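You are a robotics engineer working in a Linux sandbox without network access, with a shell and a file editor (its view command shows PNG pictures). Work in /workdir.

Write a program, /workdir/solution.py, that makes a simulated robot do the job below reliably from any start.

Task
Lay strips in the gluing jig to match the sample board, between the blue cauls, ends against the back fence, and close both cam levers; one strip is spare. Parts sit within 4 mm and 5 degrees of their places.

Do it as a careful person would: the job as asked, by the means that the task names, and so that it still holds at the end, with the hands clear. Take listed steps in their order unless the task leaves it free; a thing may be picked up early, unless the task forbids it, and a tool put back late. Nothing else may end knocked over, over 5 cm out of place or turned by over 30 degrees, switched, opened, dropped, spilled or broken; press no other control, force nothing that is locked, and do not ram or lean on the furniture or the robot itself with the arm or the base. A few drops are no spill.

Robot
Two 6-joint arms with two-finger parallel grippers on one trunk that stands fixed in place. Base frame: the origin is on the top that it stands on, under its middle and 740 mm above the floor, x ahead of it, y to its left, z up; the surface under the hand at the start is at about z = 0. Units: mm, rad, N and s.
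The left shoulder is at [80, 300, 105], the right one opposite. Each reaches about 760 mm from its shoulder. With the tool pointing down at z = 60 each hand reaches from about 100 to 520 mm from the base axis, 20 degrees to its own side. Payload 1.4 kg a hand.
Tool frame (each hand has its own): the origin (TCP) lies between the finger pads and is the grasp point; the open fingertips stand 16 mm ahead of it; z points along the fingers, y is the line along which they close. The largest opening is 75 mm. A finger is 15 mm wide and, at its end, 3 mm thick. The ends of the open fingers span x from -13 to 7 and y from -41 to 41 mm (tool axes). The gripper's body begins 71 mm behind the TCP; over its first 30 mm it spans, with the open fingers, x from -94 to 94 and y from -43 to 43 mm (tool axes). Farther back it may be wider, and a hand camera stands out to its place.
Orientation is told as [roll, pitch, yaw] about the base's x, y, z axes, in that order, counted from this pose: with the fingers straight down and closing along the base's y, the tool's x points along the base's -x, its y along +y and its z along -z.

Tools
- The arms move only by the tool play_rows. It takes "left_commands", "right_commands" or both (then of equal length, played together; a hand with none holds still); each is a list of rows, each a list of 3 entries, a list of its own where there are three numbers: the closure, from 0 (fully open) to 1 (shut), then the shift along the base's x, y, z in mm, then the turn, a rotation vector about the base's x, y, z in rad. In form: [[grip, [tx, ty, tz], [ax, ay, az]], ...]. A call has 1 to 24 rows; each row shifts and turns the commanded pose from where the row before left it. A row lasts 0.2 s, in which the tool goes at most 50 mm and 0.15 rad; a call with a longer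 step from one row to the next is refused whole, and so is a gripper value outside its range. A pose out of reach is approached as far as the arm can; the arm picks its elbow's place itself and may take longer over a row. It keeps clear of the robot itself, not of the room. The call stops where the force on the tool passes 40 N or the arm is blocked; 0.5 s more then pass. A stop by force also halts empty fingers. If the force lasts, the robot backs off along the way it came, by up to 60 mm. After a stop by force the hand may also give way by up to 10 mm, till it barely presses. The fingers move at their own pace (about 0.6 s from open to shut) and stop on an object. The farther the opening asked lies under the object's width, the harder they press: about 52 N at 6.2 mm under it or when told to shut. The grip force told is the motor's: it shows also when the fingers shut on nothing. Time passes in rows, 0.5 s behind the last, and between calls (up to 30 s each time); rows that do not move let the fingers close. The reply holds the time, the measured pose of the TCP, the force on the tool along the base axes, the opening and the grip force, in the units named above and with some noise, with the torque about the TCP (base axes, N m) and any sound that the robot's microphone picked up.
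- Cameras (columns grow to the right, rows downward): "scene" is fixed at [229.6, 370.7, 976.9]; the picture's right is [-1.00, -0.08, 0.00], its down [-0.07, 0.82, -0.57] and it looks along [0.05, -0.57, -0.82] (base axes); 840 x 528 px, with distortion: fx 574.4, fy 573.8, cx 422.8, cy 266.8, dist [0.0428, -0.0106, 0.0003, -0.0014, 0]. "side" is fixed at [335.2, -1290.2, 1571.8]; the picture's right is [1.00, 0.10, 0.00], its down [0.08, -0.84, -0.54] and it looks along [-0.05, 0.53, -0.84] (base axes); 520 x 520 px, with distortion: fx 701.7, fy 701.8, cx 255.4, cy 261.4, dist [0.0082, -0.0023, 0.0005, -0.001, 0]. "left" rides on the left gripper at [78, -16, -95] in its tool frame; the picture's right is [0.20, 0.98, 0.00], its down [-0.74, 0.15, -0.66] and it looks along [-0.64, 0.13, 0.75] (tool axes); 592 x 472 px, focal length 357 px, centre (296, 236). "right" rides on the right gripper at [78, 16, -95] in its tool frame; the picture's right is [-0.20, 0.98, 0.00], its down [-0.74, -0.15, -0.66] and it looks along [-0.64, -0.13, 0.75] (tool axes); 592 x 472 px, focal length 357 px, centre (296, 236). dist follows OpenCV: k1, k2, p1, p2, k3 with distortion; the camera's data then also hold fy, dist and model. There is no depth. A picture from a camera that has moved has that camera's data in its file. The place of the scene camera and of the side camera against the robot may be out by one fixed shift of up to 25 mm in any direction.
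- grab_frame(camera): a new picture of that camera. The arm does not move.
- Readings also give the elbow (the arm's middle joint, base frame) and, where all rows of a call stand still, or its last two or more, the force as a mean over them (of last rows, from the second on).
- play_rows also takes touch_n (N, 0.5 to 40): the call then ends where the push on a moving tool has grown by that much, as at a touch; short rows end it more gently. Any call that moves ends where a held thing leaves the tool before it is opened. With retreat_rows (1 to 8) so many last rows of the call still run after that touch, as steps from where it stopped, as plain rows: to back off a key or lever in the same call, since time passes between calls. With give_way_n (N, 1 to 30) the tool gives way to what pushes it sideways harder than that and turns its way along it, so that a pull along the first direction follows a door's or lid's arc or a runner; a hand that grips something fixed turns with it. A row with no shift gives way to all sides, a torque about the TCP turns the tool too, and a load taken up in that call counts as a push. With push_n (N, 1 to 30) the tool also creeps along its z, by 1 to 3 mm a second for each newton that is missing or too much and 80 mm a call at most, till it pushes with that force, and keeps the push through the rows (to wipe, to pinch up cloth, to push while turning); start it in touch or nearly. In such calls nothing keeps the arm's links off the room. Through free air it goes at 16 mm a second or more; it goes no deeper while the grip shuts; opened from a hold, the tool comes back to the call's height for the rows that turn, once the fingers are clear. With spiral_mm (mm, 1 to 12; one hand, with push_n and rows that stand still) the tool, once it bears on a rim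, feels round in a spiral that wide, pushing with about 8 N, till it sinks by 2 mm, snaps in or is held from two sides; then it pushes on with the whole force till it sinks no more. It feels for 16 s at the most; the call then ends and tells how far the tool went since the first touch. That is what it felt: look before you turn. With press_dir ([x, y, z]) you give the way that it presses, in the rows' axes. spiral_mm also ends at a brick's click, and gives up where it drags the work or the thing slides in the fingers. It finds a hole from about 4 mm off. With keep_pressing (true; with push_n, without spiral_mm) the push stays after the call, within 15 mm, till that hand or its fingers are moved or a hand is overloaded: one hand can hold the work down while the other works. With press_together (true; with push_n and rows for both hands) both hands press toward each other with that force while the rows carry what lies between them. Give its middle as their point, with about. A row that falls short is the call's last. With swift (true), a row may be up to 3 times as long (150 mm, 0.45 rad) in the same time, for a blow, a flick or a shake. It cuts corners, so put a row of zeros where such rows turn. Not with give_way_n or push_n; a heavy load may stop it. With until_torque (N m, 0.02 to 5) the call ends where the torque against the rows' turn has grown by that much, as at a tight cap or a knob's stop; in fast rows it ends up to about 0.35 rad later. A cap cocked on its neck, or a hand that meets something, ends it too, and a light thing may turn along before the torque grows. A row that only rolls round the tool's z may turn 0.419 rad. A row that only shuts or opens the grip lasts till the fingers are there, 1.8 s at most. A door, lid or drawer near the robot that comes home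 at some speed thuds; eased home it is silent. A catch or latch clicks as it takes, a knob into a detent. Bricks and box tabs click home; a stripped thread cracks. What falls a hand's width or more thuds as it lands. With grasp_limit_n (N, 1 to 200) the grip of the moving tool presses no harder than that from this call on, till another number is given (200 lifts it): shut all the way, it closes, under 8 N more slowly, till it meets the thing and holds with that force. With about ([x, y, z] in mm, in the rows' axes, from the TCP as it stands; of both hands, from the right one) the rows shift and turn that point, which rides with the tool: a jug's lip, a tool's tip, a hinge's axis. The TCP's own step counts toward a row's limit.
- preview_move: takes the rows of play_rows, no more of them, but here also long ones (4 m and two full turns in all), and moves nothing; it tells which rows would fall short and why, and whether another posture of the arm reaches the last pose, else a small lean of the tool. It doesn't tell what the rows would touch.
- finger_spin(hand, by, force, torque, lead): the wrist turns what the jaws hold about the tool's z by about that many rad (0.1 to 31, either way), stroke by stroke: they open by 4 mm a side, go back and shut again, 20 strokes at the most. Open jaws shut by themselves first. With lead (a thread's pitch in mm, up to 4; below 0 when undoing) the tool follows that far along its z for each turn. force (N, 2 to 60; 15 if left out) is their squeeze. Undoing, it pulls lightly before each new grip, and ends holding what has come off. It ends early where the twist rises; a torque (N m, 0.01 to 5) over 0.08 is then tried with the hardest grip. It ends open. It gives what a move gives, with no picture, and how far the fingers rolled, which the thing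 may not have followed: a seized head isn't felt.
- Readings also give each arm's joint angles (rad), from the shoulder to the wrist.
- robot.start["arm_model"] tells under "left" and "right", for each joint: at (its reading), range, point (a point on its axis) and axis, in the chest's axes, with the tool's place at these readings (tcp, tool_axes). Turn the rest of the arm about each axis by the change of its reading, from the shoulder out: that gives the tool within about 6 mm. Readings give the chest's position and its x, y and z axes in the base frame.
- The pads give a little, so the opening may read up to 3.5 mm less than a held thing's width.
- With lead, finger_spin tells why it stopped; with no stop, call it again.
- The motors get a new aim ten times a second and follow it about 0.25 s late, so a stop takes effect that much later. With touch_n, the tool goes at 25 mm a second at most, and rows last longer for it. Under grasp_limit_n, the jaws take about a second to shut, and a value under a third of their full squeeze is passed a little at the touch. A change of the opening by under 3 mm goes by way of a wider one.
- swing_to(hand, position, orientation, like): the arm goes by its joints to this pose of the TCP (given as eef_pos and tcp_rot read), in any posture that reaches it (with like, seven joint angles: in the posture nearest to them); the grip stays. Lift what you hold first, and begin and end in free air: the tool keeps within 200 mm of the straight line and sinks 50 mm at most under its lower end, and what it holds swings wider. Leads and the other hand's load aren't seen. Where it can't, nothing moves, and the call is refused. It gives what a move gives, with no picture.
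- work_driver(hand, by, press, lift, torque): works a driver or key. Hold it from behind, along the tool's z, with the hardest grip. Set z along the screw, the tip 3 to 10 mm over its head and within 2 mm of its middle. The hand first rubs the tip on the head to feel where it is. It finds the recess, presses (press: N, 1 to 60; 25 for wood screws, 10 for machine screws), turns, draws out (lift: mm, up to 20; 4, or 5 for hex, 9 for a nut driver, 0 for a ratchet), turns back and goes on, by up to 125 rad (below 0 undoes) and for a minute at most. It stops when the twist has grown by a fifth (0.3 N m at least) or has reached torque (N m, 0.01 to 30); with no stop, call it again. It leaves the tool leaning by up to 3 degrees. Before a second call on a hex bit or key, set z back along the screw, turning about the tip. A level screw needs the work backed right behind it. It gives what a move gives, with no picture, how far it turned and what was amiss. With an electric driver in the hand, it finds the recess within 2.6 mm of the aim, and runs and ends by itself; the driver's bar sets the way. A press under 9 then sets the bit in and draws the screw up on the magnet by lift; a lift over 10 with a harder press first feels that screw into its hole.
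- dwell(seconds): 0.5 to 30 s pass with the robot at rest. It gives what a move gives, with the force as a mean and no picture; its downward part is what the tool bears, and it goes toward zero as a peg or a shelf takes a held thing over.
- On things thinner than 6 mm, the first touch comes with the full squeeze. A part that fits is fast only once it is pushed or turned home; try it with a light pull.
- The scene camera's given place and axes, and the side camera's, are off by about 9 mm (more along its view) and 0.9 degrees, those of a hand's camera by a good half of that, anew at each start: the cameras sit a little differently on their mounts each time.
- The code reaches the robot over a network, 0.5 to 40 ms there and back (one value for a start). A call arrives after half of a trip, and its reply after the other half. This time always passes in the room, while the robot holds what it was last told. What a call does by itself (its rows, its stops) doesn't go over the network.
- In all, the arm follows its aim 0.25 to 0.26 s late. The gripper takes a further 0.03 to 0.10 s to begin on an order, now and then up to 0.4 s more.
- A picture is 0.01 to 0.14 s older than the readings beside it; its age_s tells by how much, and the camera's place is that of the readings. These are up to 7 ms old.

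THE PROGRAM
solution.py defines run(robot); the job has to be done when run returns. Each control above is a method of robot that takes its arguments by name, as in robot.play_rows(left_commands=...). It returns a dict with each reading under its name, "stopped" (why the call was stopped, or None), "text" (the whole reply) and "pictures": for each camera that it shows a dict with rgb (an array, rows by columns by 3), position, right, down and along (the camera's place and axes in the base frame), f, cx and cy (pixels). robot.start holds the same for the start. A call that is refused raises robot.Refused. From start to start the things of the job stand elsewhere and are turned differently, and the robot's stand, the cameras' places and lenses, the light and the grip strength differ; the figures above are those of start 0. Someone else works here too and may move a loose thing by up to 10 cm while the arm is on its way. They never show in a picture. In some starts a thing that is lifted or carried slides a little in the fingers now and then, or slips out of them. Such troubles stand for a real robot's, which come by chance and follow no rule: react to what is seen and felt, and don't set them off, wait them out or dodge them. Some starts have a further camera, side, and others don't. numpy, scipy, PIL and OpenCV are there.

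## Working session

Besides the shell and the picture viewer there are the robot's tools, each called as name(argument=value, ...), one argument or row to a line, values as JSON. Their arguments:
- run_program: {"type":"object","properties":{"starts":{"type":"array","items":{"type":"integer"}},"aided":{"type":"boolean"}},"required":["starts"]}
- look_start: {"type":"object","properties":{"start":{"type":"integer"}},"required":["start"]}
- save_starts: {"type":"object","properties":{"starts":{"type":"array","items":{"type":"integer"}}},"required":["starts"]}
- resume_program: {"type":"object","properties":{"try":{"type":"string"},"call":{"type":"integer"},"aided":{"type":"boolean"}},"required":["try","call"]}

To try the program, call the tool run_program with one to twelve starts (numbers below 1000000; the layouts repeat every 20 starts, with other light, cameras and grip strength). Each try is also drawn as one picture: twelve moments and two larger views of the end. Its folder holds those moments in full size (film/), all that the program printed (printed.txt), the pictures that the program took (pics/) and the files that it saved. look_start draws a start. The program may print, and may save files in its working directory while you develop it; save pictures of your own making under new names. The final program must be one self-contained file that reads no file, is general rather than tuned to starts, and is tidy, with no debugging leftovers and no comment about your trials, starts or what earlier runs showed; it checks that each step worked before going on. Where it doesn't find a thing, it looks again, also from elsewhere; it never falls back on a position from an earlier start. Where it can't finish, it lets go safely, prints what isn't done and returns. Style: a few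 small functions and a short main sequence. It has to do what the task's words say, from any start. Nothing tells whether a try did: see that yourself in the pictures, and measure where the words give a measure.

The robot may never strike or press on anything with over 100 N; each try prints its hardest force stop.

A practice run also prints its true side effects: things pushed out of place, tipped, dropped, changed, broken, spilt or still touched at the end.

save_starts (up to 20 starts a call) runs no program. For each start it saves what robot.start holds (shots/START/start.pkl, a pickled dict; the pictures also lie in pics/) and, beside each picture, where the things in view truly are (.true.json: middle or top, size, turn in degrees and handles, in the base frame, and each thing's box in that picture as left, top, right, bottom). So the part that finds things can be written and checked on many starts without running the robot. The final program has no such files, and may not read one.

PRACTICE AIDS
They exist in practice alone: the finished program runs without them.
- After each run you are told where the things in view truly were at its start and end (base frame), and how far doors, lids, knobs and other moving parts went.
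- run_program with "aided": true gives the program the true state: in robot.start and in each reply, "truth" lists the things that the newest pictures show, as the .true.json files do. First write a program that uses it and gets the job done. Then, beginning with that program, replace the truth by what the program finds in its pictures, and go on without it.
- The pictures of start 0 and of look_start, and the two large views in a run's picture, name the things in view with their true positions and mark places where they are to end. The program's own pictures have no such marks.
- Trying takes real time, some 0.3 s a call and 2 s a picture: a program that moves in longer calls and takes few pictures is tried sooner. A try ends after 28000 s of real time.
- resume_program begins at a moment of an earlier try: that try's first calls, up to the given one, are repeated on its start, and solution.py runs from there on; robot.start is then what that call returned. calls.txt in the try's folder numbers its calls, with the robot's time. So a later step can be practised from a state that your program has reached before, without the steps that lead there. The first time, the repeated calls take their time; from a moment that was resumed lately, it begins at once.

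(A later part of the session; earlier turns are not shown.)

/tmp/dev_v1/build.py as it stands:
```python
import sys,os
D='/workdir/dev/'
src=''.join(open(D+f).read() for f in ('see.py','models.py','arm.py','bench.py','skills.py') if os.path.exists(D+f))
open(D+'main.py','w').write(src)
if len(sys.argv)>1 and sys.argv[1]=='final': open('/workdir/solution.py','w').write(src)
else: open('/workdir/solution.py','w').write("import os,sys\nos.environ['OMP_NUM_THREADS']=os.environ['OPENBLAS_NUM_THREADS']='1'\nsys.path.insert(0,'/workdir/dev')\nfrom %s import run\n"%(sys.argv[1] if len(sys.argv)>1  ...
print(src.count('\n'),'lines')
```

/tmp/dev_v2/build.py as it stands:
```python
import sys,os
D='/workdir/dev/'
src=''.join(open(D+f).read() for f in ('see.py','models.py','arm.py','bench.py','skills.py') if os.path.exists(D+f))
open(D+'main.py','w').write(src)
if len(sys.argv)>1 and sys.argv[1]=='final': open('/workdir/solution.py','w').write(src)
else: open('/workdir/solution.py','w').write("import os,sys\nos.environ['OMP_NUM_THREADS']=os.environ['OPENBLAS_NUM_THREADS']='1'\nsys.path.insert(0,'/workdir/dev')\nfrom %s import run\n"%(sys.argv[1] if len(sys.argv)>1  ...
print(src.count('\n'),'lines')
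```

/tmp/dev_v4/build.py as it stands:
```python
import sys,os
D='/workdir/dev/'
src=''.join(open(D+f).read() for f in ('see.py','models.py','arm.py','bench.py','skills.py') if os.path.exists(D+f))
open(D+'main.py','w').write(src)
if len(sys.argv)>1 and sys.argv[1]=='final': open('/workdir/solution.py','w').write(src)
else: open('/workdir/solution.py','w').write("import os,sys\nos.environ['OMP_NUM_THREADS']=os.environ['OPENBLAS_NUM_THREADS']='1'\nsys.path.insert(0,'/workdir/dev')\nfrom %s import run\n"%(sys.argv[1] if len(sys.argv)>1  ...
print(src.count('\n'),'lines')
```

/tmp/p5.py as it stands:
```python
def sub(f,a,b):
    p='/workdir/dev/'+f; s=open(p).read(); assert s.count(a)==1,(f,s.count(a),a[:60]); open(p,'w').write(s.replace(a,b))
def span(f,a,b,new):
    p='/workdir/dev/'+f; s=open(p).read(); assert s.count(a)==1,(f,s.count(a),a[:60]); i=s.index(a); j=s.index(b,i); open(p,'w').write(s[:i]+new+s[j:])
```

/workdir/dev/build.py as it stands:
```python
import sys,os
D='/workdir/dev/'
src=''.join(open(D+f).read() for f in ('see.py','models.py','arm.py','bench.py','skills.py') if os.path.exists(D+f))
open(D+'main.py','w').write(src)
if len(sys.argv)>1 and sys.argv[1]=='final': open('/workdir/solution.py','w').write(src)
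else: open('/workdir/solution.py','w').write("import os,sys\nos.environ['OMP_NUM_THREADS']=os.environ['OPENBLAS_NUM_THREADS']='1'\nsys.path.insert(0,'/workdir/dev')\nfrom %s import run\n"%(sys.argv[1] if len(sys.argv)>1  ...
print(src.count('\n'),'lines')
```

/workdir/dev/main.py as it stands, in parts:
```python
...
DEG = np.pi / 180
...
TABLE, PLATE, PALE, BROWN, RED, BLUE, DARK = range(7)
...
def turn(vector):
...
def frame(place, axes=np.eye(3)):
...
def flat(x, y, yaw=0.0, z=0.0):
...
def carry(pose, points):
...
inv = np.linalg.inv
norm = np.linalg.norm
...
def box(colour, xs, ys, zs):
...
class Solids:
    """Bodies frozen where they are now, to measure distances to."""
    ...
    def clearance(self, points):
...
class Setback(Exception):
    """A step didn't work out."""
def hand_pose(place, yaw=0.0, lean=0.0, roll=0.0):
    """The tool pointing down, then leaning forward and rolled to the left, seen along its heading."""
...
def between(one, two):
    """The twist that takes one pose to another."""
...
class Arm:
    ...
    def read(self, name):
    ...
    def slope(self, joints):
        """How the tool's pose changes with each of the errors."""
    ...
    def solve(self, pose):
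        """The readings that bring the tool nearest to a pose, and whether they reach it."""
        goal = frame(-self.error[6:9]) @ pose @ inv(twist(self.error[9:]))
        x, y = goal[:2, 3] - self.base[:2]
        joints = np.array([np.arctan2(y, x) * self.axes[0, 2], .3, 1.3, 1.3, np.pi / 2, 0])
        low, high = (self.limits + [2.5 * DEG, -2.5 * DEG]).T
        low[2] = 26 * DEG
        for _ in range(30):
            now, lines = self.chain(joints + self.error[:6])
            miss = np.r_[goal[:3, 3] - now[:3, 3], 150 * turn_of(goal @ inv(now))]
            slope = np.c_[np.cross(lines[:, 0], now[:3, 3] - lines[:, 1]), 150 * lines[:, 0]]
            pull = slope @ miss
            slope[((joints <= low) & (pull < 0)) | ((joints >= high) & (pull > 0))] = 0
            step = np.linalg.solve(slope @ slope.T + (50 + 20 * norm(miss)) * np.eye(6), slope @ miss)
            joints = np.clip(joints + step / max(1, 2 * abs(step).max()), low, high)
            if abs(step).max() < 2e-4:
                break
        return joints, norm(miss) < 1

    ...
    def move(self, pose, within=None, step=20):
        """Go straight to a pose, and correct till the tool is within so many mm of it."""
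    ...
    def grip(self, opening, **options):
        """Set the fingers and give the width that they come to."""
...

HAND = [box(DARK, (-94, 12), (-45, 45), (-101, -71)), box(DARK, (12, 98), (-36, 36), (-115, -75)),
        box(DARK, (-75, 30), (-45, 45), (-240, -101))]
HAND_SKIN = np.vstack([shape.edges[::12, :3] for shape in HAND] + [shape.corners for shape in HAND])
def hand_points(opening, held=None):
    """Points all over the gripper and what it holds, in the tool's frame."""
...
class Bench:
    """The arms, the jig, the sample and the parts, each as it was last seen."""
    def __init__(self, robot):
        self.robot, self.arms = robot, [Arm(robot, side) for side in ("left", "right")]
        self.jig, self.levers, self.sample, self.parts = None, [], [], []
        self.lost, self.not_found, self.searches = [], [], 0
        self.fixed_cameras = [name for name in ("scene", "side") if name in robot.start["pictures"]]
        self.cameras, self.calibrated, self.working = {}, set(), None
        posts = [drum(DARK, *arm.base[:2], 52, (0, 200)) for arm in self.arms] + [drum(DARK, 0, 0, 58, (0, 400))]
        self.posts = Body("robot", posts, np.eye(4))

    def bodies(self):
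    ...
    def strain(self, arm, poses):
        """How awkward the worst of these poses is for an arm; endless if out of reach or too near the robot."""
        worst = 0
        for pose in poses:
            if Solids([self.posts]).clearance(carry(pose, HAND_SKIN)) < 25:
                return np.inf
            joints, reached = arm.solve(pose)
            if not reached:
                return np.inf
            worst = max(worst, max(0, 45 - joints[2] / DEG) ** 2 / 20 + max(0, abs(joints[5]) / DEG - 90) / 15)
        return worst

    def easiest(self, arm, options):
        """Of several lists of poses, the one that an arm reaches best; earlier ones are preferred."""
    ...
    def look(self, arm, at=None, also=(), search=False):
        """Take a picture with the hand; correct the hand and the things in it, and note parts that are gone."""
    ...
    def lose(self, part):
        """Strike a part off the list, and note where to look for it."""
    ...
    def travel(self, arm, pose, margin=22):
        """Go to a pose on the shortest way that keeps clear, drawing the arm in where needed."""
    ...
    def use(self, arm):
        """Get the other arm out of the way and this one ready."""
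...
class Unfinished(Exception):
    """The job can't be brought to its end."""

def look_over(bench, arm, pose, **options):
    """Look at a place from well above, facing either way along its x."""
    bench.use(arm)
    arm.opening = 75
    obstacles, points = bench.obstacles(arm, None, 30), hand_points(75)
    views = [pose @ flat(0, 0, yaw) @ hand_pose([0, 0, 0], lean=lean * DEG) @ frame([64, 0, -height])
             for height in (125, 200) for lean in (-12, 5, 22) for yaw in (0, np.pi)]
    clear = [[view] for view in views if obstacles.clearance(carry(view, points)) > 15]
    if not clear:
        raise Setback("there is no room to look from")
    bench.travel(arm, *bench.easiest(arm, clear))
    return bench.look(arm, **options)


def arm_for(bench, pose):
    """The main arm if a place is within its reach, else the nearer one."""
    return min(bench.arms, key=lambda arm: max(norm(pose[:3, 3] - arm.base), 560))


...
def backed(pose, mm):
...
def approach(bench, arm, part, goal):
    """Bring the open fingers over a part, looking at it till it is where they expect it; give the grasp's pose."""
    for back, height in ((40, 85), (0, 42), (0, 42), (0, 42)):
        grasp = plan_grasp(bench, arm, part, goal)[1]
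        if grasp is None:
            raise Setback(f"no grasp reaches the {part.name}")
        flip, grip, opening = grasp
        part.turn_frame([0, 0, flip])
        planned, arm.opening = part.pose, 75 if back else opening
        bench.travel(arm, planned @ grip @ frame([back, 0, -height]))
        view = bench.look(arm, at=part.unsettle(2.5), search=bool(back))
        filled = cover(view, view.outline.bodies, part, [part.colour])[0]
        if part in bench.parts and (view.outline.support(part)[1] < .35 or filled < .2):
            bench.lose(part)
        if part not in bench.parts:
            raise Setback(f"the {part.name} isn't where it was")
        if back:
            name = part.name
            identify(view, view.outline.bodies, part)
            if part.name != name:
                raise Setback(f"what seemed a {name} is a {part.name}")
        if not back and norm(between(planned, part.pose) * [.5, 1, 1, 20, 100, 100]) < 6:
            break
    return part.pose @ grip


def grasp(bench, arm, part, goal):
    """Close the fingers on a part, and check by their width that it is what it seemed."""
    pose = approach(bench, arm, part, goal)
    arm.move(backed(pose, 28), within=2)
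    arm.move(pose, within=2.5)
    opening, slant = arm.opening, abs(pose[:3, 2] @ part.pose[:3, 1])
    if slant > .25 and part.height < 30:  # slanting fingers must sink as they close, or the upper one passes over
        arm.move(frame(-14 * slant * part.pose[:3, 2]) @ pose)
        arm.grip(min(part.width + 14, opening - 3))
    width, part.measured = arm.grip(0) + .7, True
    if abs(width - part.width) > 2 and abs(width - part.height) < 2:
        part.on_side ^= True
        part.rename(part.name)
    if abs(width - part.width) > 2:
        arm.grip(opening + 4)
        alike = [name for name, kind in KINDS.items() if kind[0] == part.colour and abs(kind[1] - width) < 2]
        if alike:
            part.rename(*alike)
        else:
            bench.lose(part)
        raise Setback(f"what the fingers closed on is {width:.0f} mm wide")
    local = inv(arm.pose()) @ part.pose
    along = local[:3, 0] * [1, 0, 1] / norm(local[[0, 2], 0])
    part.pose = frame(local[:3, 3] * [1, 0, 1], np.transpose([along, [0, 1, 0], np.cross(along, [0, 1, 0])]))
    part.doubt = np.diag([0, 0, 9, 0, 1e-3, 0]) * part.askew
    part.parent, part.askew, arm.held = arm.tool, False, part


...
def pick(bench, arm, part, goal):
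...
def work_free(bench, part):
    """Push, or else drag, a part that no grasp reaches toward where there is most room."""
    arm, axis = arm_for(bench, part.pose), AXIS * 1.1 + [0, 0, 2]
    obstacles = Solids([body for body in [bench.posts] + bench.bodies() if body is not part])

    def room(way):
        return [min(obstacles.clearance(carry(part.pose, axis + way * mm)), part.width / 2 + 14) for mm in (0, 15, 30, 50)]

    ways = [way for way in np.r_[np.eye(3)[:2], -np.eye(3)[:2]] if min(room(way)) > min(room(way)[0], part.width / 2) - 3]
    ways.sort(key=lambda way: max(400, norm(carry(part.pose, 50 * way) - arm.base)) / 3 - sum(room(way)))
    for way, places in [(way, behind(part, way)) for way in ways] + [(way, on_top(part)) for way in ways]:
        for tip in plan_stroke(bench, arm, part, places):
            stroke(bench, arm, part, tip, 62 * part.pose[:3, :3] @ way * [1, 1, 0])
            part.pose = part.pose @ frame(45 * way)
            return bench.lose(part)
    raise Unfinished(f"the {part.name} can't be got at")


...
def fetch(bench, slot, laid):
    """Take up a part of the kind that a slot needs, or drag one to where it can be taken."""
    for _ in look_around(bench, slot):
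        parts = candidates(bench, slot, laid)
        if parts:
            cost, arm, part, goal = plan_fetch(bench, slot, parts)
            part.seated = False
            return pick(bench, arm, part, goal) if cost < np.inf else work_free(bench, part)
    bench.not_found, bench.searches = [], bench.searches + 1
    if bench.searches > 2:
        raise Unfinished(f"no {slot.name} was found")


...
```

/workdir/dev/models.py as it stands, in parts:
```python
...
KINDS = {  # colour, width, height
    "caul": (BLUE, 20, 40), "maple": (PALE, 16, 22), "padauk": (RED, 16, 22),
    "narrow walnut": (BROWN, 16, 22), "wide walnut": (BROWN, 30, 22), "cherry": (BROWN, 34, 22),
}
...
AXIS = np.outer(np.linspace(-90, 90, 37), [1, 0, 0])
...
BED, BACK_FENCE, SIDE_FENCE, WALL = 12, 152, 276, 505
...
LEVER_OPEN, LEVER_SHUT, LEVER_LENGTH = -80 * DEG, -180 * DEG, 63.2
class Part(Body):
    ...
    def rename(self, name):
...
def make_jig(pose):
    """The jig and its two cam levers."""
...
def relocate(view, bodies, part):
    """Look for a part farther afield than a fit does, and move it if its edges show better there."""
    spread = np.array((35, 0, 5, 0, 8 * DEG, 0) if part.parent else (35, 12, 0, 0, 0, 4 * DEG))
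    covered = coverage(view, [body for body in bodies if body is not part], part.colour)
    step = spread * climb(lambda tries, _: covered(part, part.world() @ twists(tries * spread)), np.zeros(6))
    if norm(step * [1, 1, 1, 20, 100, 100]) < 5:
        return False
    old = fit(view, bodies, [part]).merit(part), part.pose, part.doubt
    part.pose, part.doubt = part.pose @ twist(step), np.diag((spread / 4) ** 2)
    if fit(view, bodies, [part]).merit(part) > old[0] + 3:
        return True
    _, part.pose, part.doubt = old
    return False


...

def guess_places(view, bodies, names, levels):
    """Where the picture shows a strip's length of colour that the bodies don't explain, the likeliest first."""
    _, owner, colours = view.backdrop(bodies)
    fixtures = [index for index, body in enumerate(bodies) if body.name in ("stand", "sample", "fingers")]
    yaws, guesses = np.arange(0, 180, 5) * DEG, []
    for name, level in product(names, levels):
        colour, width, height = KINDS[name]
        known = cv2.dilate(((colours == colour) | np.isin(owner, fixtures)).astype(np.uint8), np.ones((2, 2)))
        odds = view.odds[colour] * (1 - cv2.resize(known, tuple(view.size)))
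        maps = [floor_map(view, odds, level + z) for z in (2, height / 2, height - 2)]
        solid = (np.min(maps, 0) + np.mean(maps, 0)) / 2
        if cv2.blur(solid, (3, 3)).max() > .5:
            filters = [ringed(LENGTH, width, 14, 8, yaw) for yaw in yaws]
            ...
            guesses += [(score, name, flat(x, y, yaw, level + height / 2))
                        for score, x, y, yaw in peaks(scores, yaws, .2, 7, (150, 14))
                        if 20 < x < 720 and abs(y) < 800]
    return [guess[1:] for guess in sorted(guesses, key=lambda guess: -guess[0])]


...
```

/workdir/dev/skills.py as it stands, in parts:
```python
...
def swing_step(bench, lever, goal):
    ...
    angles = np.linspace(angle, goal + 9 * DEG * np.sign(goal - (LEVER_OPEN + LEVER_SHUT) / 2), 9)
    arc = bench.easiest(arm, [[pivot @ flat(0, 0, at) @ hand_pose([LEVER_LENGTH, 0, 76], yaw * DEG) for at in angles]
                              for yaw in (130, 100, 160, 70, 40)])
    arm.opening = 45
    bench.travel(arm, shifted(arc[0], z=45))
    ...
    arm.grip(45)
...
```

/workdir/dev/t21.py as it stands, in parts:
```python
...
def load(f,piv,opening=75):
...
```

View /workdir/view/a.png

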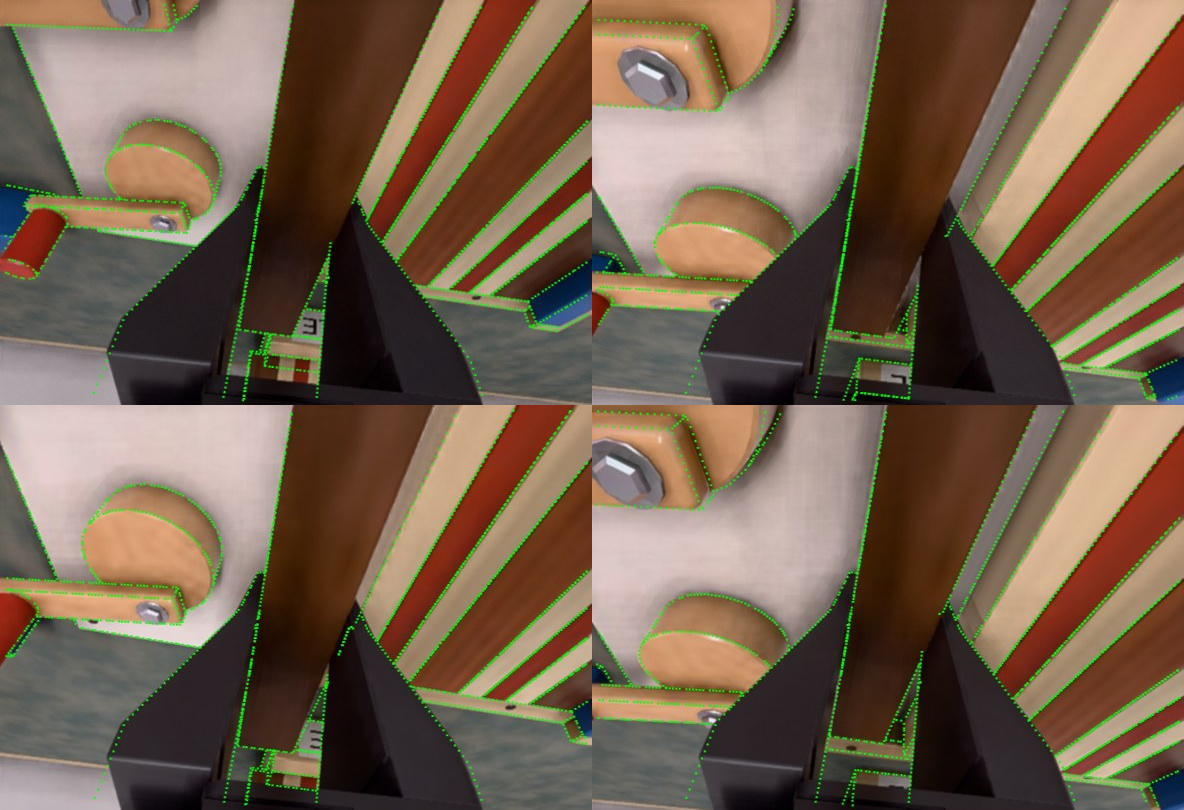

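```bash
cd /workdir/dev; for f in ../runs/01[89]_*/log.txt ../runs/02*/log.txt; do grep -A1 RELOC $f | grep -v '^--' | sed -E 's/ [0-9]+s\]/]/; s/ [0-9.]+s \[[^]]*\] \[[^]]*\]//; s/  +/ /g' | paste - - | sed "s|^|$(echo $f | cut -d/ -f3) |" | cut -c1-170; done; for f in ../runs/026*/log.txt; do grep -h 'look' $f | grep -o 'tilt[0-9]*/[0-9]*' | awk -F'[t/]' '{d=$3-$4; if(d<0)d=-d; if(d>3) printf "%s ",$0}'; echo; done
```

```text
018_start0 [189] RELOC cherry [62. 23. 0. 0. 0. 1.]	[189] look o037 | *cherry[-0.2,2.2,0.0,0.2]
018_start0 [388] RELOC caul [-4. 0. 0. -0. -0. 0.]	[388] look o076 | *caul[-0.2,-1.6,3.0,-0.4]
018_start16 [93] RELOC maple [-43. -0. 0. 0. 0. -0.]	[93] look o019 | *maple[-1.0,1.6,-0.0,-0.3]; maple[-1.8,13.3,0.0,-0.3]
018_start2 [132] RELOC maple [ 15. -20. 15. 39. 0. -0.]	[132] look o030 | *maple[1.0,-1.6,22.8,1.7] tilt90/87
018_start2 [136] RELOC maple [ 0. 3. 15. 29. 0. -1.]	[136] look o032 | *maple[3.5,14.3,27.2,1.6] tilt90/60
018_start2 [267] RELOC maple [ 8. 27. 0. 0. 0. -5.]	[267] look o057 | padauk[0.5,-6.0,0.0,0.0]; *maple[-8.5,-5.8,-17.0,-3.2] tilt10/0; maple[6.9,4.4,3.0,11.0] tilt90/0; m
018_start2 [280] RELOC maple [27. -0. 16. 0. 11. -0.]	[280] look o060 | padauk[0.5,-6.0,0.0,0.0]; *maple[-32.1,1.3,2.4,-0.1] tilt10/10; maple[6.9,4.4,3.0,11.0] tilt90/0; 
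018_start6 [203] RELOC cherry [ 89. -14. 0. 0. 0. 0.]	[203] look o043 | wide walnut[-37.0,-0.8,0.0,-0.2]; *cherry[1.0,0.8,0.0,0.1]
018_start6 [352] RELOC wide walnut [-29. 0. 0. 0. 0. 0.]	[352] look o071 | *wide walnut[-8.1,1.4,0.0,-0.2]
018_start8 [172] RELOC cherry [25. 0. 0. 0. 0. 0.]	[172] look o037 | *cherry[-0.2,3.6,0.0,-0.2]
019_start1 [157] RELOC maple [-8. 0. 0. 0. 0. -0.]	[157] look o044 | *maple[-1.7,0.5,0.0,0.0]
019_start1 [287] RELOC cherry [-66. -24. 0. 0. 0. -1.]	[287] look o066 | *cherry[1.2,3.0,0.0,0.2]
019_start1 [316] RELOC cherry [-10. -0. 0. 0. 0. 0.]	[316] look o072 | *cherry[-1.6,0.4,0.0,-0.1]
019_start1 [347] RELOC cherry [-9. 0. 0. 0. 0. -0.]	[347] look o076 | *cherry[-0.9,0.2,0.0,-0.2]
019_start1 [364] RELOC cherry [-7. -0. 0. 0. 0. -0.]	[364] look o078 | *cherry[-1.2,0.2,0.0,-0.2]
019_start10 [367] RELOC padauk [-12. -0. 0. 0. 0. 0.]	[367] look o085 | *padauk[1.3,-0.5,0.0,-0.2] tilt180/0; maple[0.0,1.3,-0.0,0.1] tilt180/0; padauk[1.8,0.2,0.0,-0.4] 
019_start10 [383] RELOC padauk [-7. 0. 0. 0. 0. 0.]	[383] look o087 | 
019_start14 [52] RELOC wide walnut [56. 13. 0. 0. 0. -1.]	[52] look o014 | *wide walnut[-0.2,2.1,0.0,-0.2]
019_start14 [441] RELOC padauk [-13. -0. 0. 0. 0. 0.]	[441] look o090 | *padauk[1.5,-0.3,0.0,0.2]; cherry[1.2,-0.0,0.0,0.0] tilt180/0
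019_start14 [459] RELOC padauk [-10. 0. 0. 0. 0. -0.]	[459] look o092 | *padauk[0.9,-0.2,0.0,0.1]; cherry[1.2,-0.0,0.0,0.0] tilt180/0
019_start14 [474] RELOC padauk [-9. 0. 0. 0. 0. 0.]	[474] look o094 | *padauk[0.9,-0.0,0.0,-0.1]; cherry[1.2,-0.0,0.0,0.0] tilt180/0
019_start14 [489] RELOC padauk [-8. 0. 0. 0. 0. 0.]	[489] look o096 | *padauk[1.8,-0.8,0.0,-0.3]; cherry[1.2,-0.0,0.0,0.0] tilt180/0
019_start14 [504] RELOC padauk [-7. -0. 0. 0. 0. 0.]	[504] look o098 | *padauk[1.9,-0.5,0.0,-0.4]; cherry[1.3,-0.0,0.0,0.0] tilt180/0
019_start16 [320] RELOC cherry [-12. 0. 14. -0. 0. 0.]	[320] look o076 | *cherry[12.2,0.1,14.1,0.3]
019_start16 [325] RELOC cherry [16. 0. 2. 0. -8. 0.]	[325] look o077 | *cherry[-16.7,0.0,9.3,-0.1] tilt2/3
019_start3 [34] RELOC caul [-5. -0. 1. 0. -1. -0.]	[34] look o010 | *caul[-0.5,2.2,1.1,0.2]
019_start3 [173] RELOC maple [ 1. 0. 2. 0. -2. 0.]	[173] look o041 | maple[2.1,1.6,0.0,-0.1] tilt180/0; *maple[4.1,-0.7,0.9,0.2] tilt2/3
019_start8 [20] RELOC caul [ 0. 0. 0. 0. 0. -0.]	[20] look o007 | *caul[-1.3,2.7,0.0,0.3]
020_start1 [47] RELOC caul [-19. -0. 0. 0. 0. -0.]	[47] look o012 | *caul[-0.8,-2.3,0.0,-0.0]
020_start1 [170] RELOC padauk [-18. 0. 0. 0. 0. -0.]	[170] look o035 | *padauk[1.2,-0.5,0.0,-0.1]; maple[6.7,5.8,0.0,0.9]
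020_start1 [297] RELOC cherry [-22. 0. 0. 0. 0. 0.]	[297] look o062 | *cherry[-1.4,0.4,0.0,-0.1]
020_start1 [451] RELOC maple [-20. -0. 0. 0. 0. 0.]	[451] look o089 | *maple[-1.1,0.3,0.0,-0.1]
020_start14 [45] RELOC caul [-11. 1. 0. 0. 0. -1.]	[45] look o012 | *caul[-1.2,-1.3,0.0,-0.7]
020_start14 [168] RELOC padauk [-16. 0. 0. 0. 0. -0.]	[168] look o036 | *padauk[-1.6,0.6,0.0,0.0]
020_start14 [283] RELOC maple [-20. -0. 0. 0. 0. -0.]	[283] look o059 | *maple[1.3,-0.3,0.0,0.1]
020_start14 [412] RELOC wide walnut [-9. -0. 0. 0. 0. 0.]	[412] look o082 | *wide walnut[0.8,-0.5,0.0,0.5]
020_start3 [46] RELOC caul [-19. 0. 0. 0. 0. -1.]	[46] look o012 | *caul[0.7,1.5,0.0,-0.4]
020_start3 [60] RELOC caul [-13. 0. 0. 0. 0. -0.]	[60] look o014 | *caul[-0.2,1.6,0.0,-0.1]
020_start3 [215] RELOC padauk [-24. 0. 0. 0. 0. -0.]	[215] look o043 | *padauk[1.0,-0.5,0.0,-0.1]
020_start3 [401] RELOC maple [-21. -0. 0. 0. 0. 0.]	[401] look o077 | *maple[0.9,-0.4,0.0,0.0]
020_start3 [416] RELOC maple [-4. 0. 0. 0. 0. -0.]	[416] look o079 | *maple[1.6,-0.5,0.0,-0.2]
020_start7 [31] RELOC caul [-4. -0. 1. 0. -1. -0.]	[31] look o010 | *caul[1.1,-2.4,0.4,-0.0]
020_start7 [36] RELOC caul [13. 0. 0. 0. 0. 0.]	[36] look o011 | *caul[14.2,-1.7,0.0,-0.0]
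020_start7 [178] RELOC padauk [-21. 0. 0. 0. 0. 0.]	[178] look o037 | *padauk[0.8,-0.8,0.0,-0.0]
020_start7 [199] RELOC maple [-156. 6. 0. 0. 0. -0.]	[199] look o041 | MISS maple[173,-595,11]
020_start7 [442] RELOC maple [-15. 0. 0. 0. 0. -0.]	[442] look o117 | *maple[-1.3,0.4,0.0,-0.0]
020_start7 [570] RELOC wide walnut [-14. 0. 0. 0. 0. 0.]	[570] look o140 | *wide walnut[0.4,-0.7,0.0,0.0]
020_start7 [632] RELOC caul [-4. -0. 1. -0. -1. -0.]	[632] look o151 | *caul[-3.4,0.3,-1.8,-0.6]
026_start223 [180] RELOC maple [64. 3. 0. 0. 0. -9.]	[180] look o037 | *maple[-4.4,3.8,3.0,-33.1] tilt90/0
026_start235 [103] RELOC maple [-2. -0. 1. 0. -0. -0.]	[103] look o024 | *maple[3.7,0.9,0.5,0.8] tilt2/1
026_start237 [355] RELOC wide walnut [-31. -0. 15. -0. 1. 0.]	[355] look o073 | *wide walnut[25.3,-0.3,13.4,0.3]
026_start237 [360] RELOC wide walnut [21. 0. 1. -0. -1. 0.]	[360] look o074 | *wide walnut[0.5,-0.5,7.7,0.2] tilt5/1
tilt4/0 
tilt90/0 
tilt6/2 tilt6/1 tilt90/0 tilt117/0 tilt90/0 tilt90/0 tilt90/0 tilt90/0 tilt89/80 tilt55/47 tilt54/48 


tilt5/1 
```

```bash
cd /workdir/dev; python3 - <<'E'
exec(open('/tmp/p5.py').read())
sub('arm.py','''            pull = slope @ miss
            slope[((joints <= low) & (pull < 0)) | ((joints >= high) & (pull > 0))] = 0
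            step = np.linalg.solve(slope @ slope.T + (50 + 20 * norm(miss)) * np.eye(6), slope @ miss)
''','''            step = slope @ miss
            for _ in range(3):
                slope[((joints <= low) & (step < 0)) | ((joints >= high) & (step > 0))] = 0
                step = np.linalg.solve(slope @ slope.T + (50 + 20 * norm(miss)) * np.eye(6), slope @ miss)
''')
sub('bench.py','box(DARK, (12, 98), (-36, 36), (-115, -75))','box(DARK, (12, 100), (-43, 43), (-115, -71))')
sub('bench.py','''            if Solids([self.posts]).clearance(carry(pose, HAND_SKIN)) < 25:
                return np.inf
            joints, reached = arm.solve(pose)
            if not reached:
                return np.inf
            worst = max(worst, max(0, 45 - joints[2] / DEG) ** 2 / 20 + max(0, abs(joints[5]) / DEG - 90) / 15)
''','''            cramp = max(0, 27 - Solids([self.posts]).clearance(carry(pose, HAND_SKIN)))
            joints, reached = arm.solve(pose)
            if cramp > 17 or not reached:
                return np.inf
            stretch, wrench = max(0, 45 - joints[2] / DEG), max(0, abs(joints[5]) / DEG - 90)
            worst = max(worst, cramp ** 2 / 10 + stretch ** 2 / 20 + wrench / 15)
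''')
sub('bench.py','self.lost, self.not_found, self.searches = [], [], 0','self.lost, self.not_found, self.searches, self.misses = [], [], 0, 0')
sub('models.py','(35, 0, 5, 0, 8 * DEG, 0) if part.parent','(35, 0, 2, 0, 8 * DEG, 0) if part.parent')
sub('models.py','''                        if 20 < x < 720 and abs(y) < 800]''','''                        if on_table(bodies[0], x, y)]''')
sub('models.py','''def guess_places(''','''def on_table(jig, x, y):
    """Whether a place lies well inside the table's wooden rim, which looks like a maple strip."""
    x, y, _ = carry(inv(jig.pose), [x, y, 0])
    return -300 < x < WALL - 50 and -470 < y < 690


def guess_places(''')
span('skills.py','def look_over(','def arm_for(','''def look_over(bench, arm, pose, **options):
    """Look at a place from well above, facing either way along its x, or else from the arm's side."""
    bench.use(arm)
    arm.opening = 75
    obstacles, points, out = bench.obstacles(arm, None, 30), hand_points(75), (pose[:3, 3] - arm.base)[:2]
    facing = flat(*arm.base[:2], np.arctan2(*out[::-1])) @ flat(np.clip(norm(out), 300, 640), 0, 0, pose[2, 3])
    aims = list(product((125, 200), (-12, 5, 22), (pose, pose @ flat(0, 0, np.pi)))) + list(product([200], (5, 35), [facing]))
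    views = [aim @ hand_pose([0, 0, 0], lean=lean * DEG) @ frame([64, 0, -height]) for height, lean, aim in aims]
    clear = [[view] for view in views if obstacles.clearance(carry(view, points)) > 15 and bench.strain(arm, [view]) < 20]
    if not clear:
        raise Setback("there is no room to look from")
    bench.travel(arm, *bench.easiest(arm, clear))
    return bench.look(arm, **options)


''')
span('skills.py','def grasp(','    local = inv(arm.pose()) @ part.pose','''def close_on(arm, part, pose):
    """Lower the open fingers round a part and shut them; give the width that they come to."""
    slant = abs(pose[:3, 2] @ part.pose[:3, 1])
    for mm in (28, 14, 0) if slant > .25 else (28, 0):
        arm.move(backed(pose, mm), within=2.2, step=12)
    if between(arm.pose(), pose)[2] > 10:
        raise Setback(f"the fingers met something on their way down to the {part.name}")
    if slant > .25 and part.height < 30:  # slanting fingers must sink as they close, or the upper one passes over
        arm.move(frame(-14 * slant * part.pose[:3, 2]) @ pose)
        arm.grip(min(part.width + 14, arm.opening - 3))
    return arm.grip(0) + .7


def grasp(bench, arm, part, goal):
    """Take hold of a part, and check by its width that it is what it seemed."""
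    pose, opening = approach(bench, arm, part, goal), arm.opening
    bench.misses += 1
    width, part.measured = close_on(arm, part, pose), True
    miss, other, name, on_side = min((abs(width - kind[1 + on_side]), name != part.name, name, on_side)
                                     for name, kind in KINDS.items() if kind[0] == part.colour for on_side in (False, True))
    if miss > 2.8:
        bench.lose(part)
    else:
        bench.misses, part.on_side = 0, on_side
        part.rename(name)
    if miss > 2.8 or other:
        arm.grip(opening + 4)
        raise Setback(f"what the fingers closed on is {width:.0f} mm wide")
''')
sub('skills.py','''            return bench.lose(part)
    raise Unfinished(f"the {part.name} can't be got at")
''','''            bench.lose(part)
            return True
    return False
''')
sub('skills.py','''    """Push, or else drag, a part that no grasp reaches toward where there is most room."""
    arm, axis = arm_for(bench, part.pose), AXIS * 1.1 + [0, 0, 2]
''','''    """Push, or else drag, a part that can't be grasped toward where there is most room; true if there is a way."""
    arm, axis, bench.misses = arm_for(bench, part.pose), AXIS * 1.1 + [0, 0, 2], 0
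''')
sub('skills.py','''            return pick(bench, arm, part, goal) if cost < np.inf else work_free(bench, part)
''','''            if (cost == np.inf or bench.misses > 2) and work_free(bench, part):
                return
            if cost == np.inf:
                raise Unfinished(f"the {part.name} can't be got at")
            return pick(bench, arm, part, goal)
''')
sub('skills.py','or drag one to where','or move one to where')
E
python3 build.py; python3 t22.py | head -8; cat > t24.py <<'E'
import pickle,time
from main import *
np.set_printoptions(precision=1,suppress=True,linewidth=170)
class R: pass
r=R(); r.start=pickle.load(open('/workdir/shots/6/start.pkl','rb'))
for piv in ((288,-416),(288,-366),(288,-316),(288,-266),(238,-366),(188,-416),(288,134),(238,184)):
    b=Bench(r); b.jig,*b.levers=make_jig(flat(*piv)); arm=b.arms[piv[1]<0]
    for l in b.levers:
        pivot=b.jig.pose@frame(l.pose[:3,3]); out=[]
        for angles in (np.linspace(LEVER_OPEN,LEVER_SHUT-9*DEG,9),):
            out+=['%.1f'%b.strain(arm,[pivot@flat(0,0,at)@hand_pose([LEVER_LENGTH,0,76],yaw*DEG) for at in angles]) for yaw in (130,100,160,70,40,190,220)]
        print(piv,l.pose[0,3],*out)
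t=time.time()
for k in range(100): arm.solve(hand_pose([300+k*4,300,50]))
print(time.time()-t)
E
python3 t24.py
```

```text
1728 lines
125 -12 [593.1 -25.  150.6] False [24.8 55.4 26.  71.3 85.6 18.4] [541.9 -48.  119.9] 70
125 5 [555.7 -32.2 133.9] False [27.4 55.1 26.  73.7 91.2 17. ] [529.5 -46.  117.6] 80
125 22 [524.8 -38.3 106.9] False [30.2 56.4 26.  74.6 97.1 17.7] [522.1 -39.9 105.3] 52
125 35 [507.2 -41.7  80.7] True [ 32.5  34.3  73.7  38.8 102.1  17.8] [507.2 -41.7  80.7] 31
200 -12 [608.4 -22.  223.9] False [24.3 49.4 26.  68.3 85.  19.4] [549.6 -47.6 179.7] 55
200 5 [549.3 -33.5 208.7] False [27.6 47.6 26.  75.2 91.1 17.4] [517.9 -50.  182.5] 132
200 22 [497.2 -43.6 176.5] False [31.3 47.9 26.  80.7 97.4 18.6] [491.8 -47.  171.8] 96
200 35 [464.9 -49.9 142.1] True [ 34.6  24.5  74.5  48.3 103.3  19.7] [464.9 -49.9 142.1] 75
(288, -416) 0.0 0.0 0.0 1.2 0.0 0.9 inf inf
(288, -416) 110.0 0.0 0.0 0.7 0.0 inf inf inf
(288, -366) 0.0 6.3 0.0 4.9 0.0 inf inf inf
(288, -366) 110.0 0.0 0.0 0.2 0.6 inf inf inf
(288, -316) 0.0 23.9 1.1 inf 0.8 inf inf inf
(288, -316) 110.0 0.0 0.0 0.0 1.3 inf inf inf
(288, -266) 0.0 14.7 0.1 inf inf inf inf inf
(288, -266) 110.0 0.0 0.0 0.0 inf inf 1.2 inf
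(238, -366) 0.0 inf inf inf 26.2 28.0 inf inf
(238, -366) 110.0 0.0 0.0 0.4 0.3 inf inf inf
(188, -416) 0.0 inf inf inf inf 1.0 inf inf
(188, -416) 110.0 0.0 0.0 1.2 0.0 1.1 inf inf
(288, 134) 0.0 0.0 0.0 inf 0.0 0.3 inf inf
(288, 134) 110.0 0.0 0.0 1.2 0.0 1.5 inf inf
(238, 184) 0.0 inf inf inf 0.0 0.0 inf inf
(238, 184) 110.0 0.0 0.0 0.9 0.0 1.6 inf inf
0.45307064056396484
```

```bash
cd /workdir/dev; python3 - <<'E'
exec(open('/tmp/p5.py').read())
sub('skills.py','''    arc = bench.easiest(arm, [[pivot @ flat(0, 0, at) @ hand_pose([LEVER_LENGTH, 0, 76], yaw * DEG) for at in angles]
                              for yaw in (130, 100, 160, 70, 40)])
''','''    grips = [frame([LEVER_LENGTH, 0, 76], turn([0, -tilt * DEG, 0])) @ hand_pose([0, 0, 0], yaw * DEG)
             for tilt in (0, 8) for yaw in (130, 100, 160, 70, 40)]
    arc = bench.easiest(arm, [[pivot @ flat(0, 0, at) @ grip for at in angles] for grip in grips])
''')
sub('t24.py',"""b.strain(arm,[pivot@flat(0,0,at)@hand_pose([LEVER_LENGTH,0,76],yaw*DEG) for at in angles]) for yaw in (130,100,160,70,40,190,220)]""","""b.strain(arm,[pivot@flat(0,0,at)@frame([LEVER_LENGTH, 0, 76], turn([0, -tilt * DEG, 0]))@hand_pose([0,0,0],yaw*DEG) for at in angles]) for tilt in (0,8) for yaw in (130,100,160,70,40)]""")
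E
python3 build.py; python3 t24.py | grep ') 0.0'; (timeout 570 python3 t11.py > /tmp/t11.out 2>&1; cat /tmp/t11.out)
```

```text
1729 lines
(288, -416) 0.0 0.0 0.0 1.2 0.0 0.9 0.0 0.0 1.0 0.0 1.2
(288, -366) 0.0 6.3 0.0 4.9 0.0 inf 0.0 0.0 0.3 0.0 inf
(288, -316) 0.0 23.9 1.1 inf 0.8 inf 4.3 0.0 11.5 0.9 inf
(288, -266) 0.0 14.7 0.1 inf inf inf 1.4 0.0 8.4 inf inf
(238, -366) 0.0 inf inf inf 26.2 28.0 inf inf inf 14.5 8.9
(188, -416) 0.0 inf inf inf inf 1.0 inf inf inf inf 1.4
(288, 134) 0.0 0.0 0.0 inf 0.0 0.3 0.0 0.0 1.6 0.0 0.6
(238, 184) 0.0 inf inf inf 0.0 0.0 inf 12.9 27.1 0.0 0.4
0 0 1 0 1 1 0 [mapl[584, -38] 9(b40 l10 r-20 j45) 12(b-60 l-10 r-20 j43)] 2 [mapl[603, -562] 9(b-0 l-10 r-20 j44) inf] 1 3 16s
1 0 1 0 1 1 4 8 4 [mapl[512, 104] 10(b40 l18 r-19 j44) 2(b-0 l0 r0 j55)] 2 4 18s
2 2 1 1 1 4 0 7 8 [mapl[572, 262] inf 4(b-0 l10 r10 j57)] 6 3 16s
3 1 1 2 2 2 1 8 8 [mapl[601, 123] inf 7(b-0 l-18 r-10 j50)] 4 3 13s
4 0 1 1 1 2 0 6 4 [mapl[547, 153] 20(b40 l26 r-27 j36) 4(b-0 l0 r10 j58)] 2 3 16s
5 0 1 1 1 1 7 3 6 [mapl[558, 53] 10(b-0 l0 r-30 j47) 5(b20 l26 r0 j51)] 2 4 16s
6 0 1 0 3 1 0 5 3 [mapl[634, -22] 18(b60 l18 r28 j40) 14(b-40 l0 r30 j44)] 1 6 16s
7 0 1 1 2 1 4 3 3 8 1 2 9s
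8 0 1 0 0 2 5 5 3 7 2 4 21s
9 1 1 1 1 2 0 5 5 8 3 2 17s
10 1 1 1 3 1 0 [mapl[618, -522] 9(b40 l26 r9 j46) inf] 3 [mapl[604, 97] inf 7(b80 l26 r0 j48)] 2 2 11s
11 0 1 0 1 1 0 5 3 [mapl[486, 110] 9(b-20 l-18 r10 j50) 2(b-0 l10 r0 j60)] 1 2 16s
12 1 1 1 3 1 1 3 [pada[566, 51] 11(b20 l26 r-18 j44) 8(b-0 l10 r20 j52)] 8 2 2 17s
13 1 1 1 2 2 0 4 3 [mapl[589, 29] 11(b60 l18 r-19 j42) 11(b-0 l0 r-30 j64)] 2 3 24s
14 0 0 0 1 2 0 3 2 5 1 4 23s
15 1 1 0 1 1 0 2 2 5 2 1 11s
16 0 0 0 1 1 0 5 3 [mapl[625, 508] 11(b-20 l0 r-30 j59) inf] 2 [caul[554, -104] 13(b40 l18 r28 j44) 4(b-0 l-18 r0 j56)] 15s
17 0 0 0 2 0 1 8 4 [mapl[561, -49] 11(b-0 l0 r-30 j57) 4(b40 l26 r0 j48)] 2 5 19s
18 0 1 0 4 1 0 5 8 [mapl[500, -107] 11(b40 l26 r9 j39) 1(b-0 l10 r0 j52)] 2 7 23s
19 0 1 0 4 1 0 [mapl[601, 20] 9(b40 l26 r9 j43) 14(b-20 l10 r-29 j39)] 4 [mapl[622, 541] 11(b-0 l10 r-29 j48) inf] 1 9 15s
```

```bash
cd /workdir/dev; for f in ../runs/02[06]*/log.txt; do grep -A1 -E 'GRASP.*roll -?(1[5-9]|[23][0-9]) ' $f | grep -v '^--' | sed -E 's/ [0-9]+s\]/]/; s/ [0-9.]+s \[[^]]*\] \[[^]]*\]//; s/  +/ /g' | paste - - | sed "s|^|$(echo $f | cut -d/ -f3) |" | cut -c1-160; done; python3 build.py drops
```

```text
020_start1 [347] GRASP back -0 lean -0 roll -20 open 20 j3 49 maple 0.82	[354] look o071 | *maple[1.9,-1.1,2.4,-0.3] tilt19/19
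020_start1 [419] GRASP back 20 lean 26 roll -18 open 20 j3 46 maple 0.84	[431] look o085 | *maple[3.2,-1.3,1.5,0.3] tilt20/18
020_start3 [261] GRASP back -0 lean 0 roll -20 open 20 j3 43 maple 0.85	[272] look o052 | *maple[0.4,0.8,3.0,-0.3] tilt20/21
020_start7 [503] GRASP back -0 lean 0 roll 20 open 20 j3 46 maple 0.86	[517] look o129 | *maple[-0.3,1.5,4.0,0.7] tilt20/19
026_start222 [240] GRASP back -0 lean 0 roll -20 open 20 j3 60 maple 0.87 fill 0.89	[254] look o050 | *maple[0.6,-1.6,1.2,0.2] tilt19/19
026_start223 [281] GRASP back -0 lean 0 roll -20 open 20 j3 43 maple 0.84 fill 0.74	[293] look o062 | *maple[-0.8,-1.4,-0.4,1.1] tilt19/19
026_start226 [304] GRASP back 20 lean 26 roll 27 open 15 j3 41 maple 0.84 fill 0.72	[318] PRINT setback: what the fingers closed on is 1 mm wide
026_start226 [341] GRASP back -80 lean -18 roll -28 open 20 j3 60 maple 0.88 fill 0.91	[356] look o070 | *maple[0.2,1.4,3.7,0.3] tilt32/32
026_start237 [301] GRASP back 0 lean -18 roll -19 open 20 j3 44 maple 0.85 fill 0.88	[313] look o064 | *maple[4.9,-2.1,-0.7,0.8] tilt20/20
026_start238 [269] GRASP back 0 lean 10 roll -20 open 20 j3 44 padauk 0.85 fill 0.99	[279] look o057 | *padauk[4.7,-0.4,0.1,-0.4] tilt19/19
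026_start239 [225] GRASP back 60 lean 18 roll 19 open 20 j3 44 maple 0.85 fill 0.84	[235] look o050 | *maple[-3.9,0.0,2.8,0.6] tilt18/18
026_start239 [302] GRASP back -0 lean 10 roll -29 open 20 j3 45 maple 0.87 fill 0.87	[309] look o064 | *maple[0.1,1.0,3.1,0.3] tilt28/27
1729 lines
```

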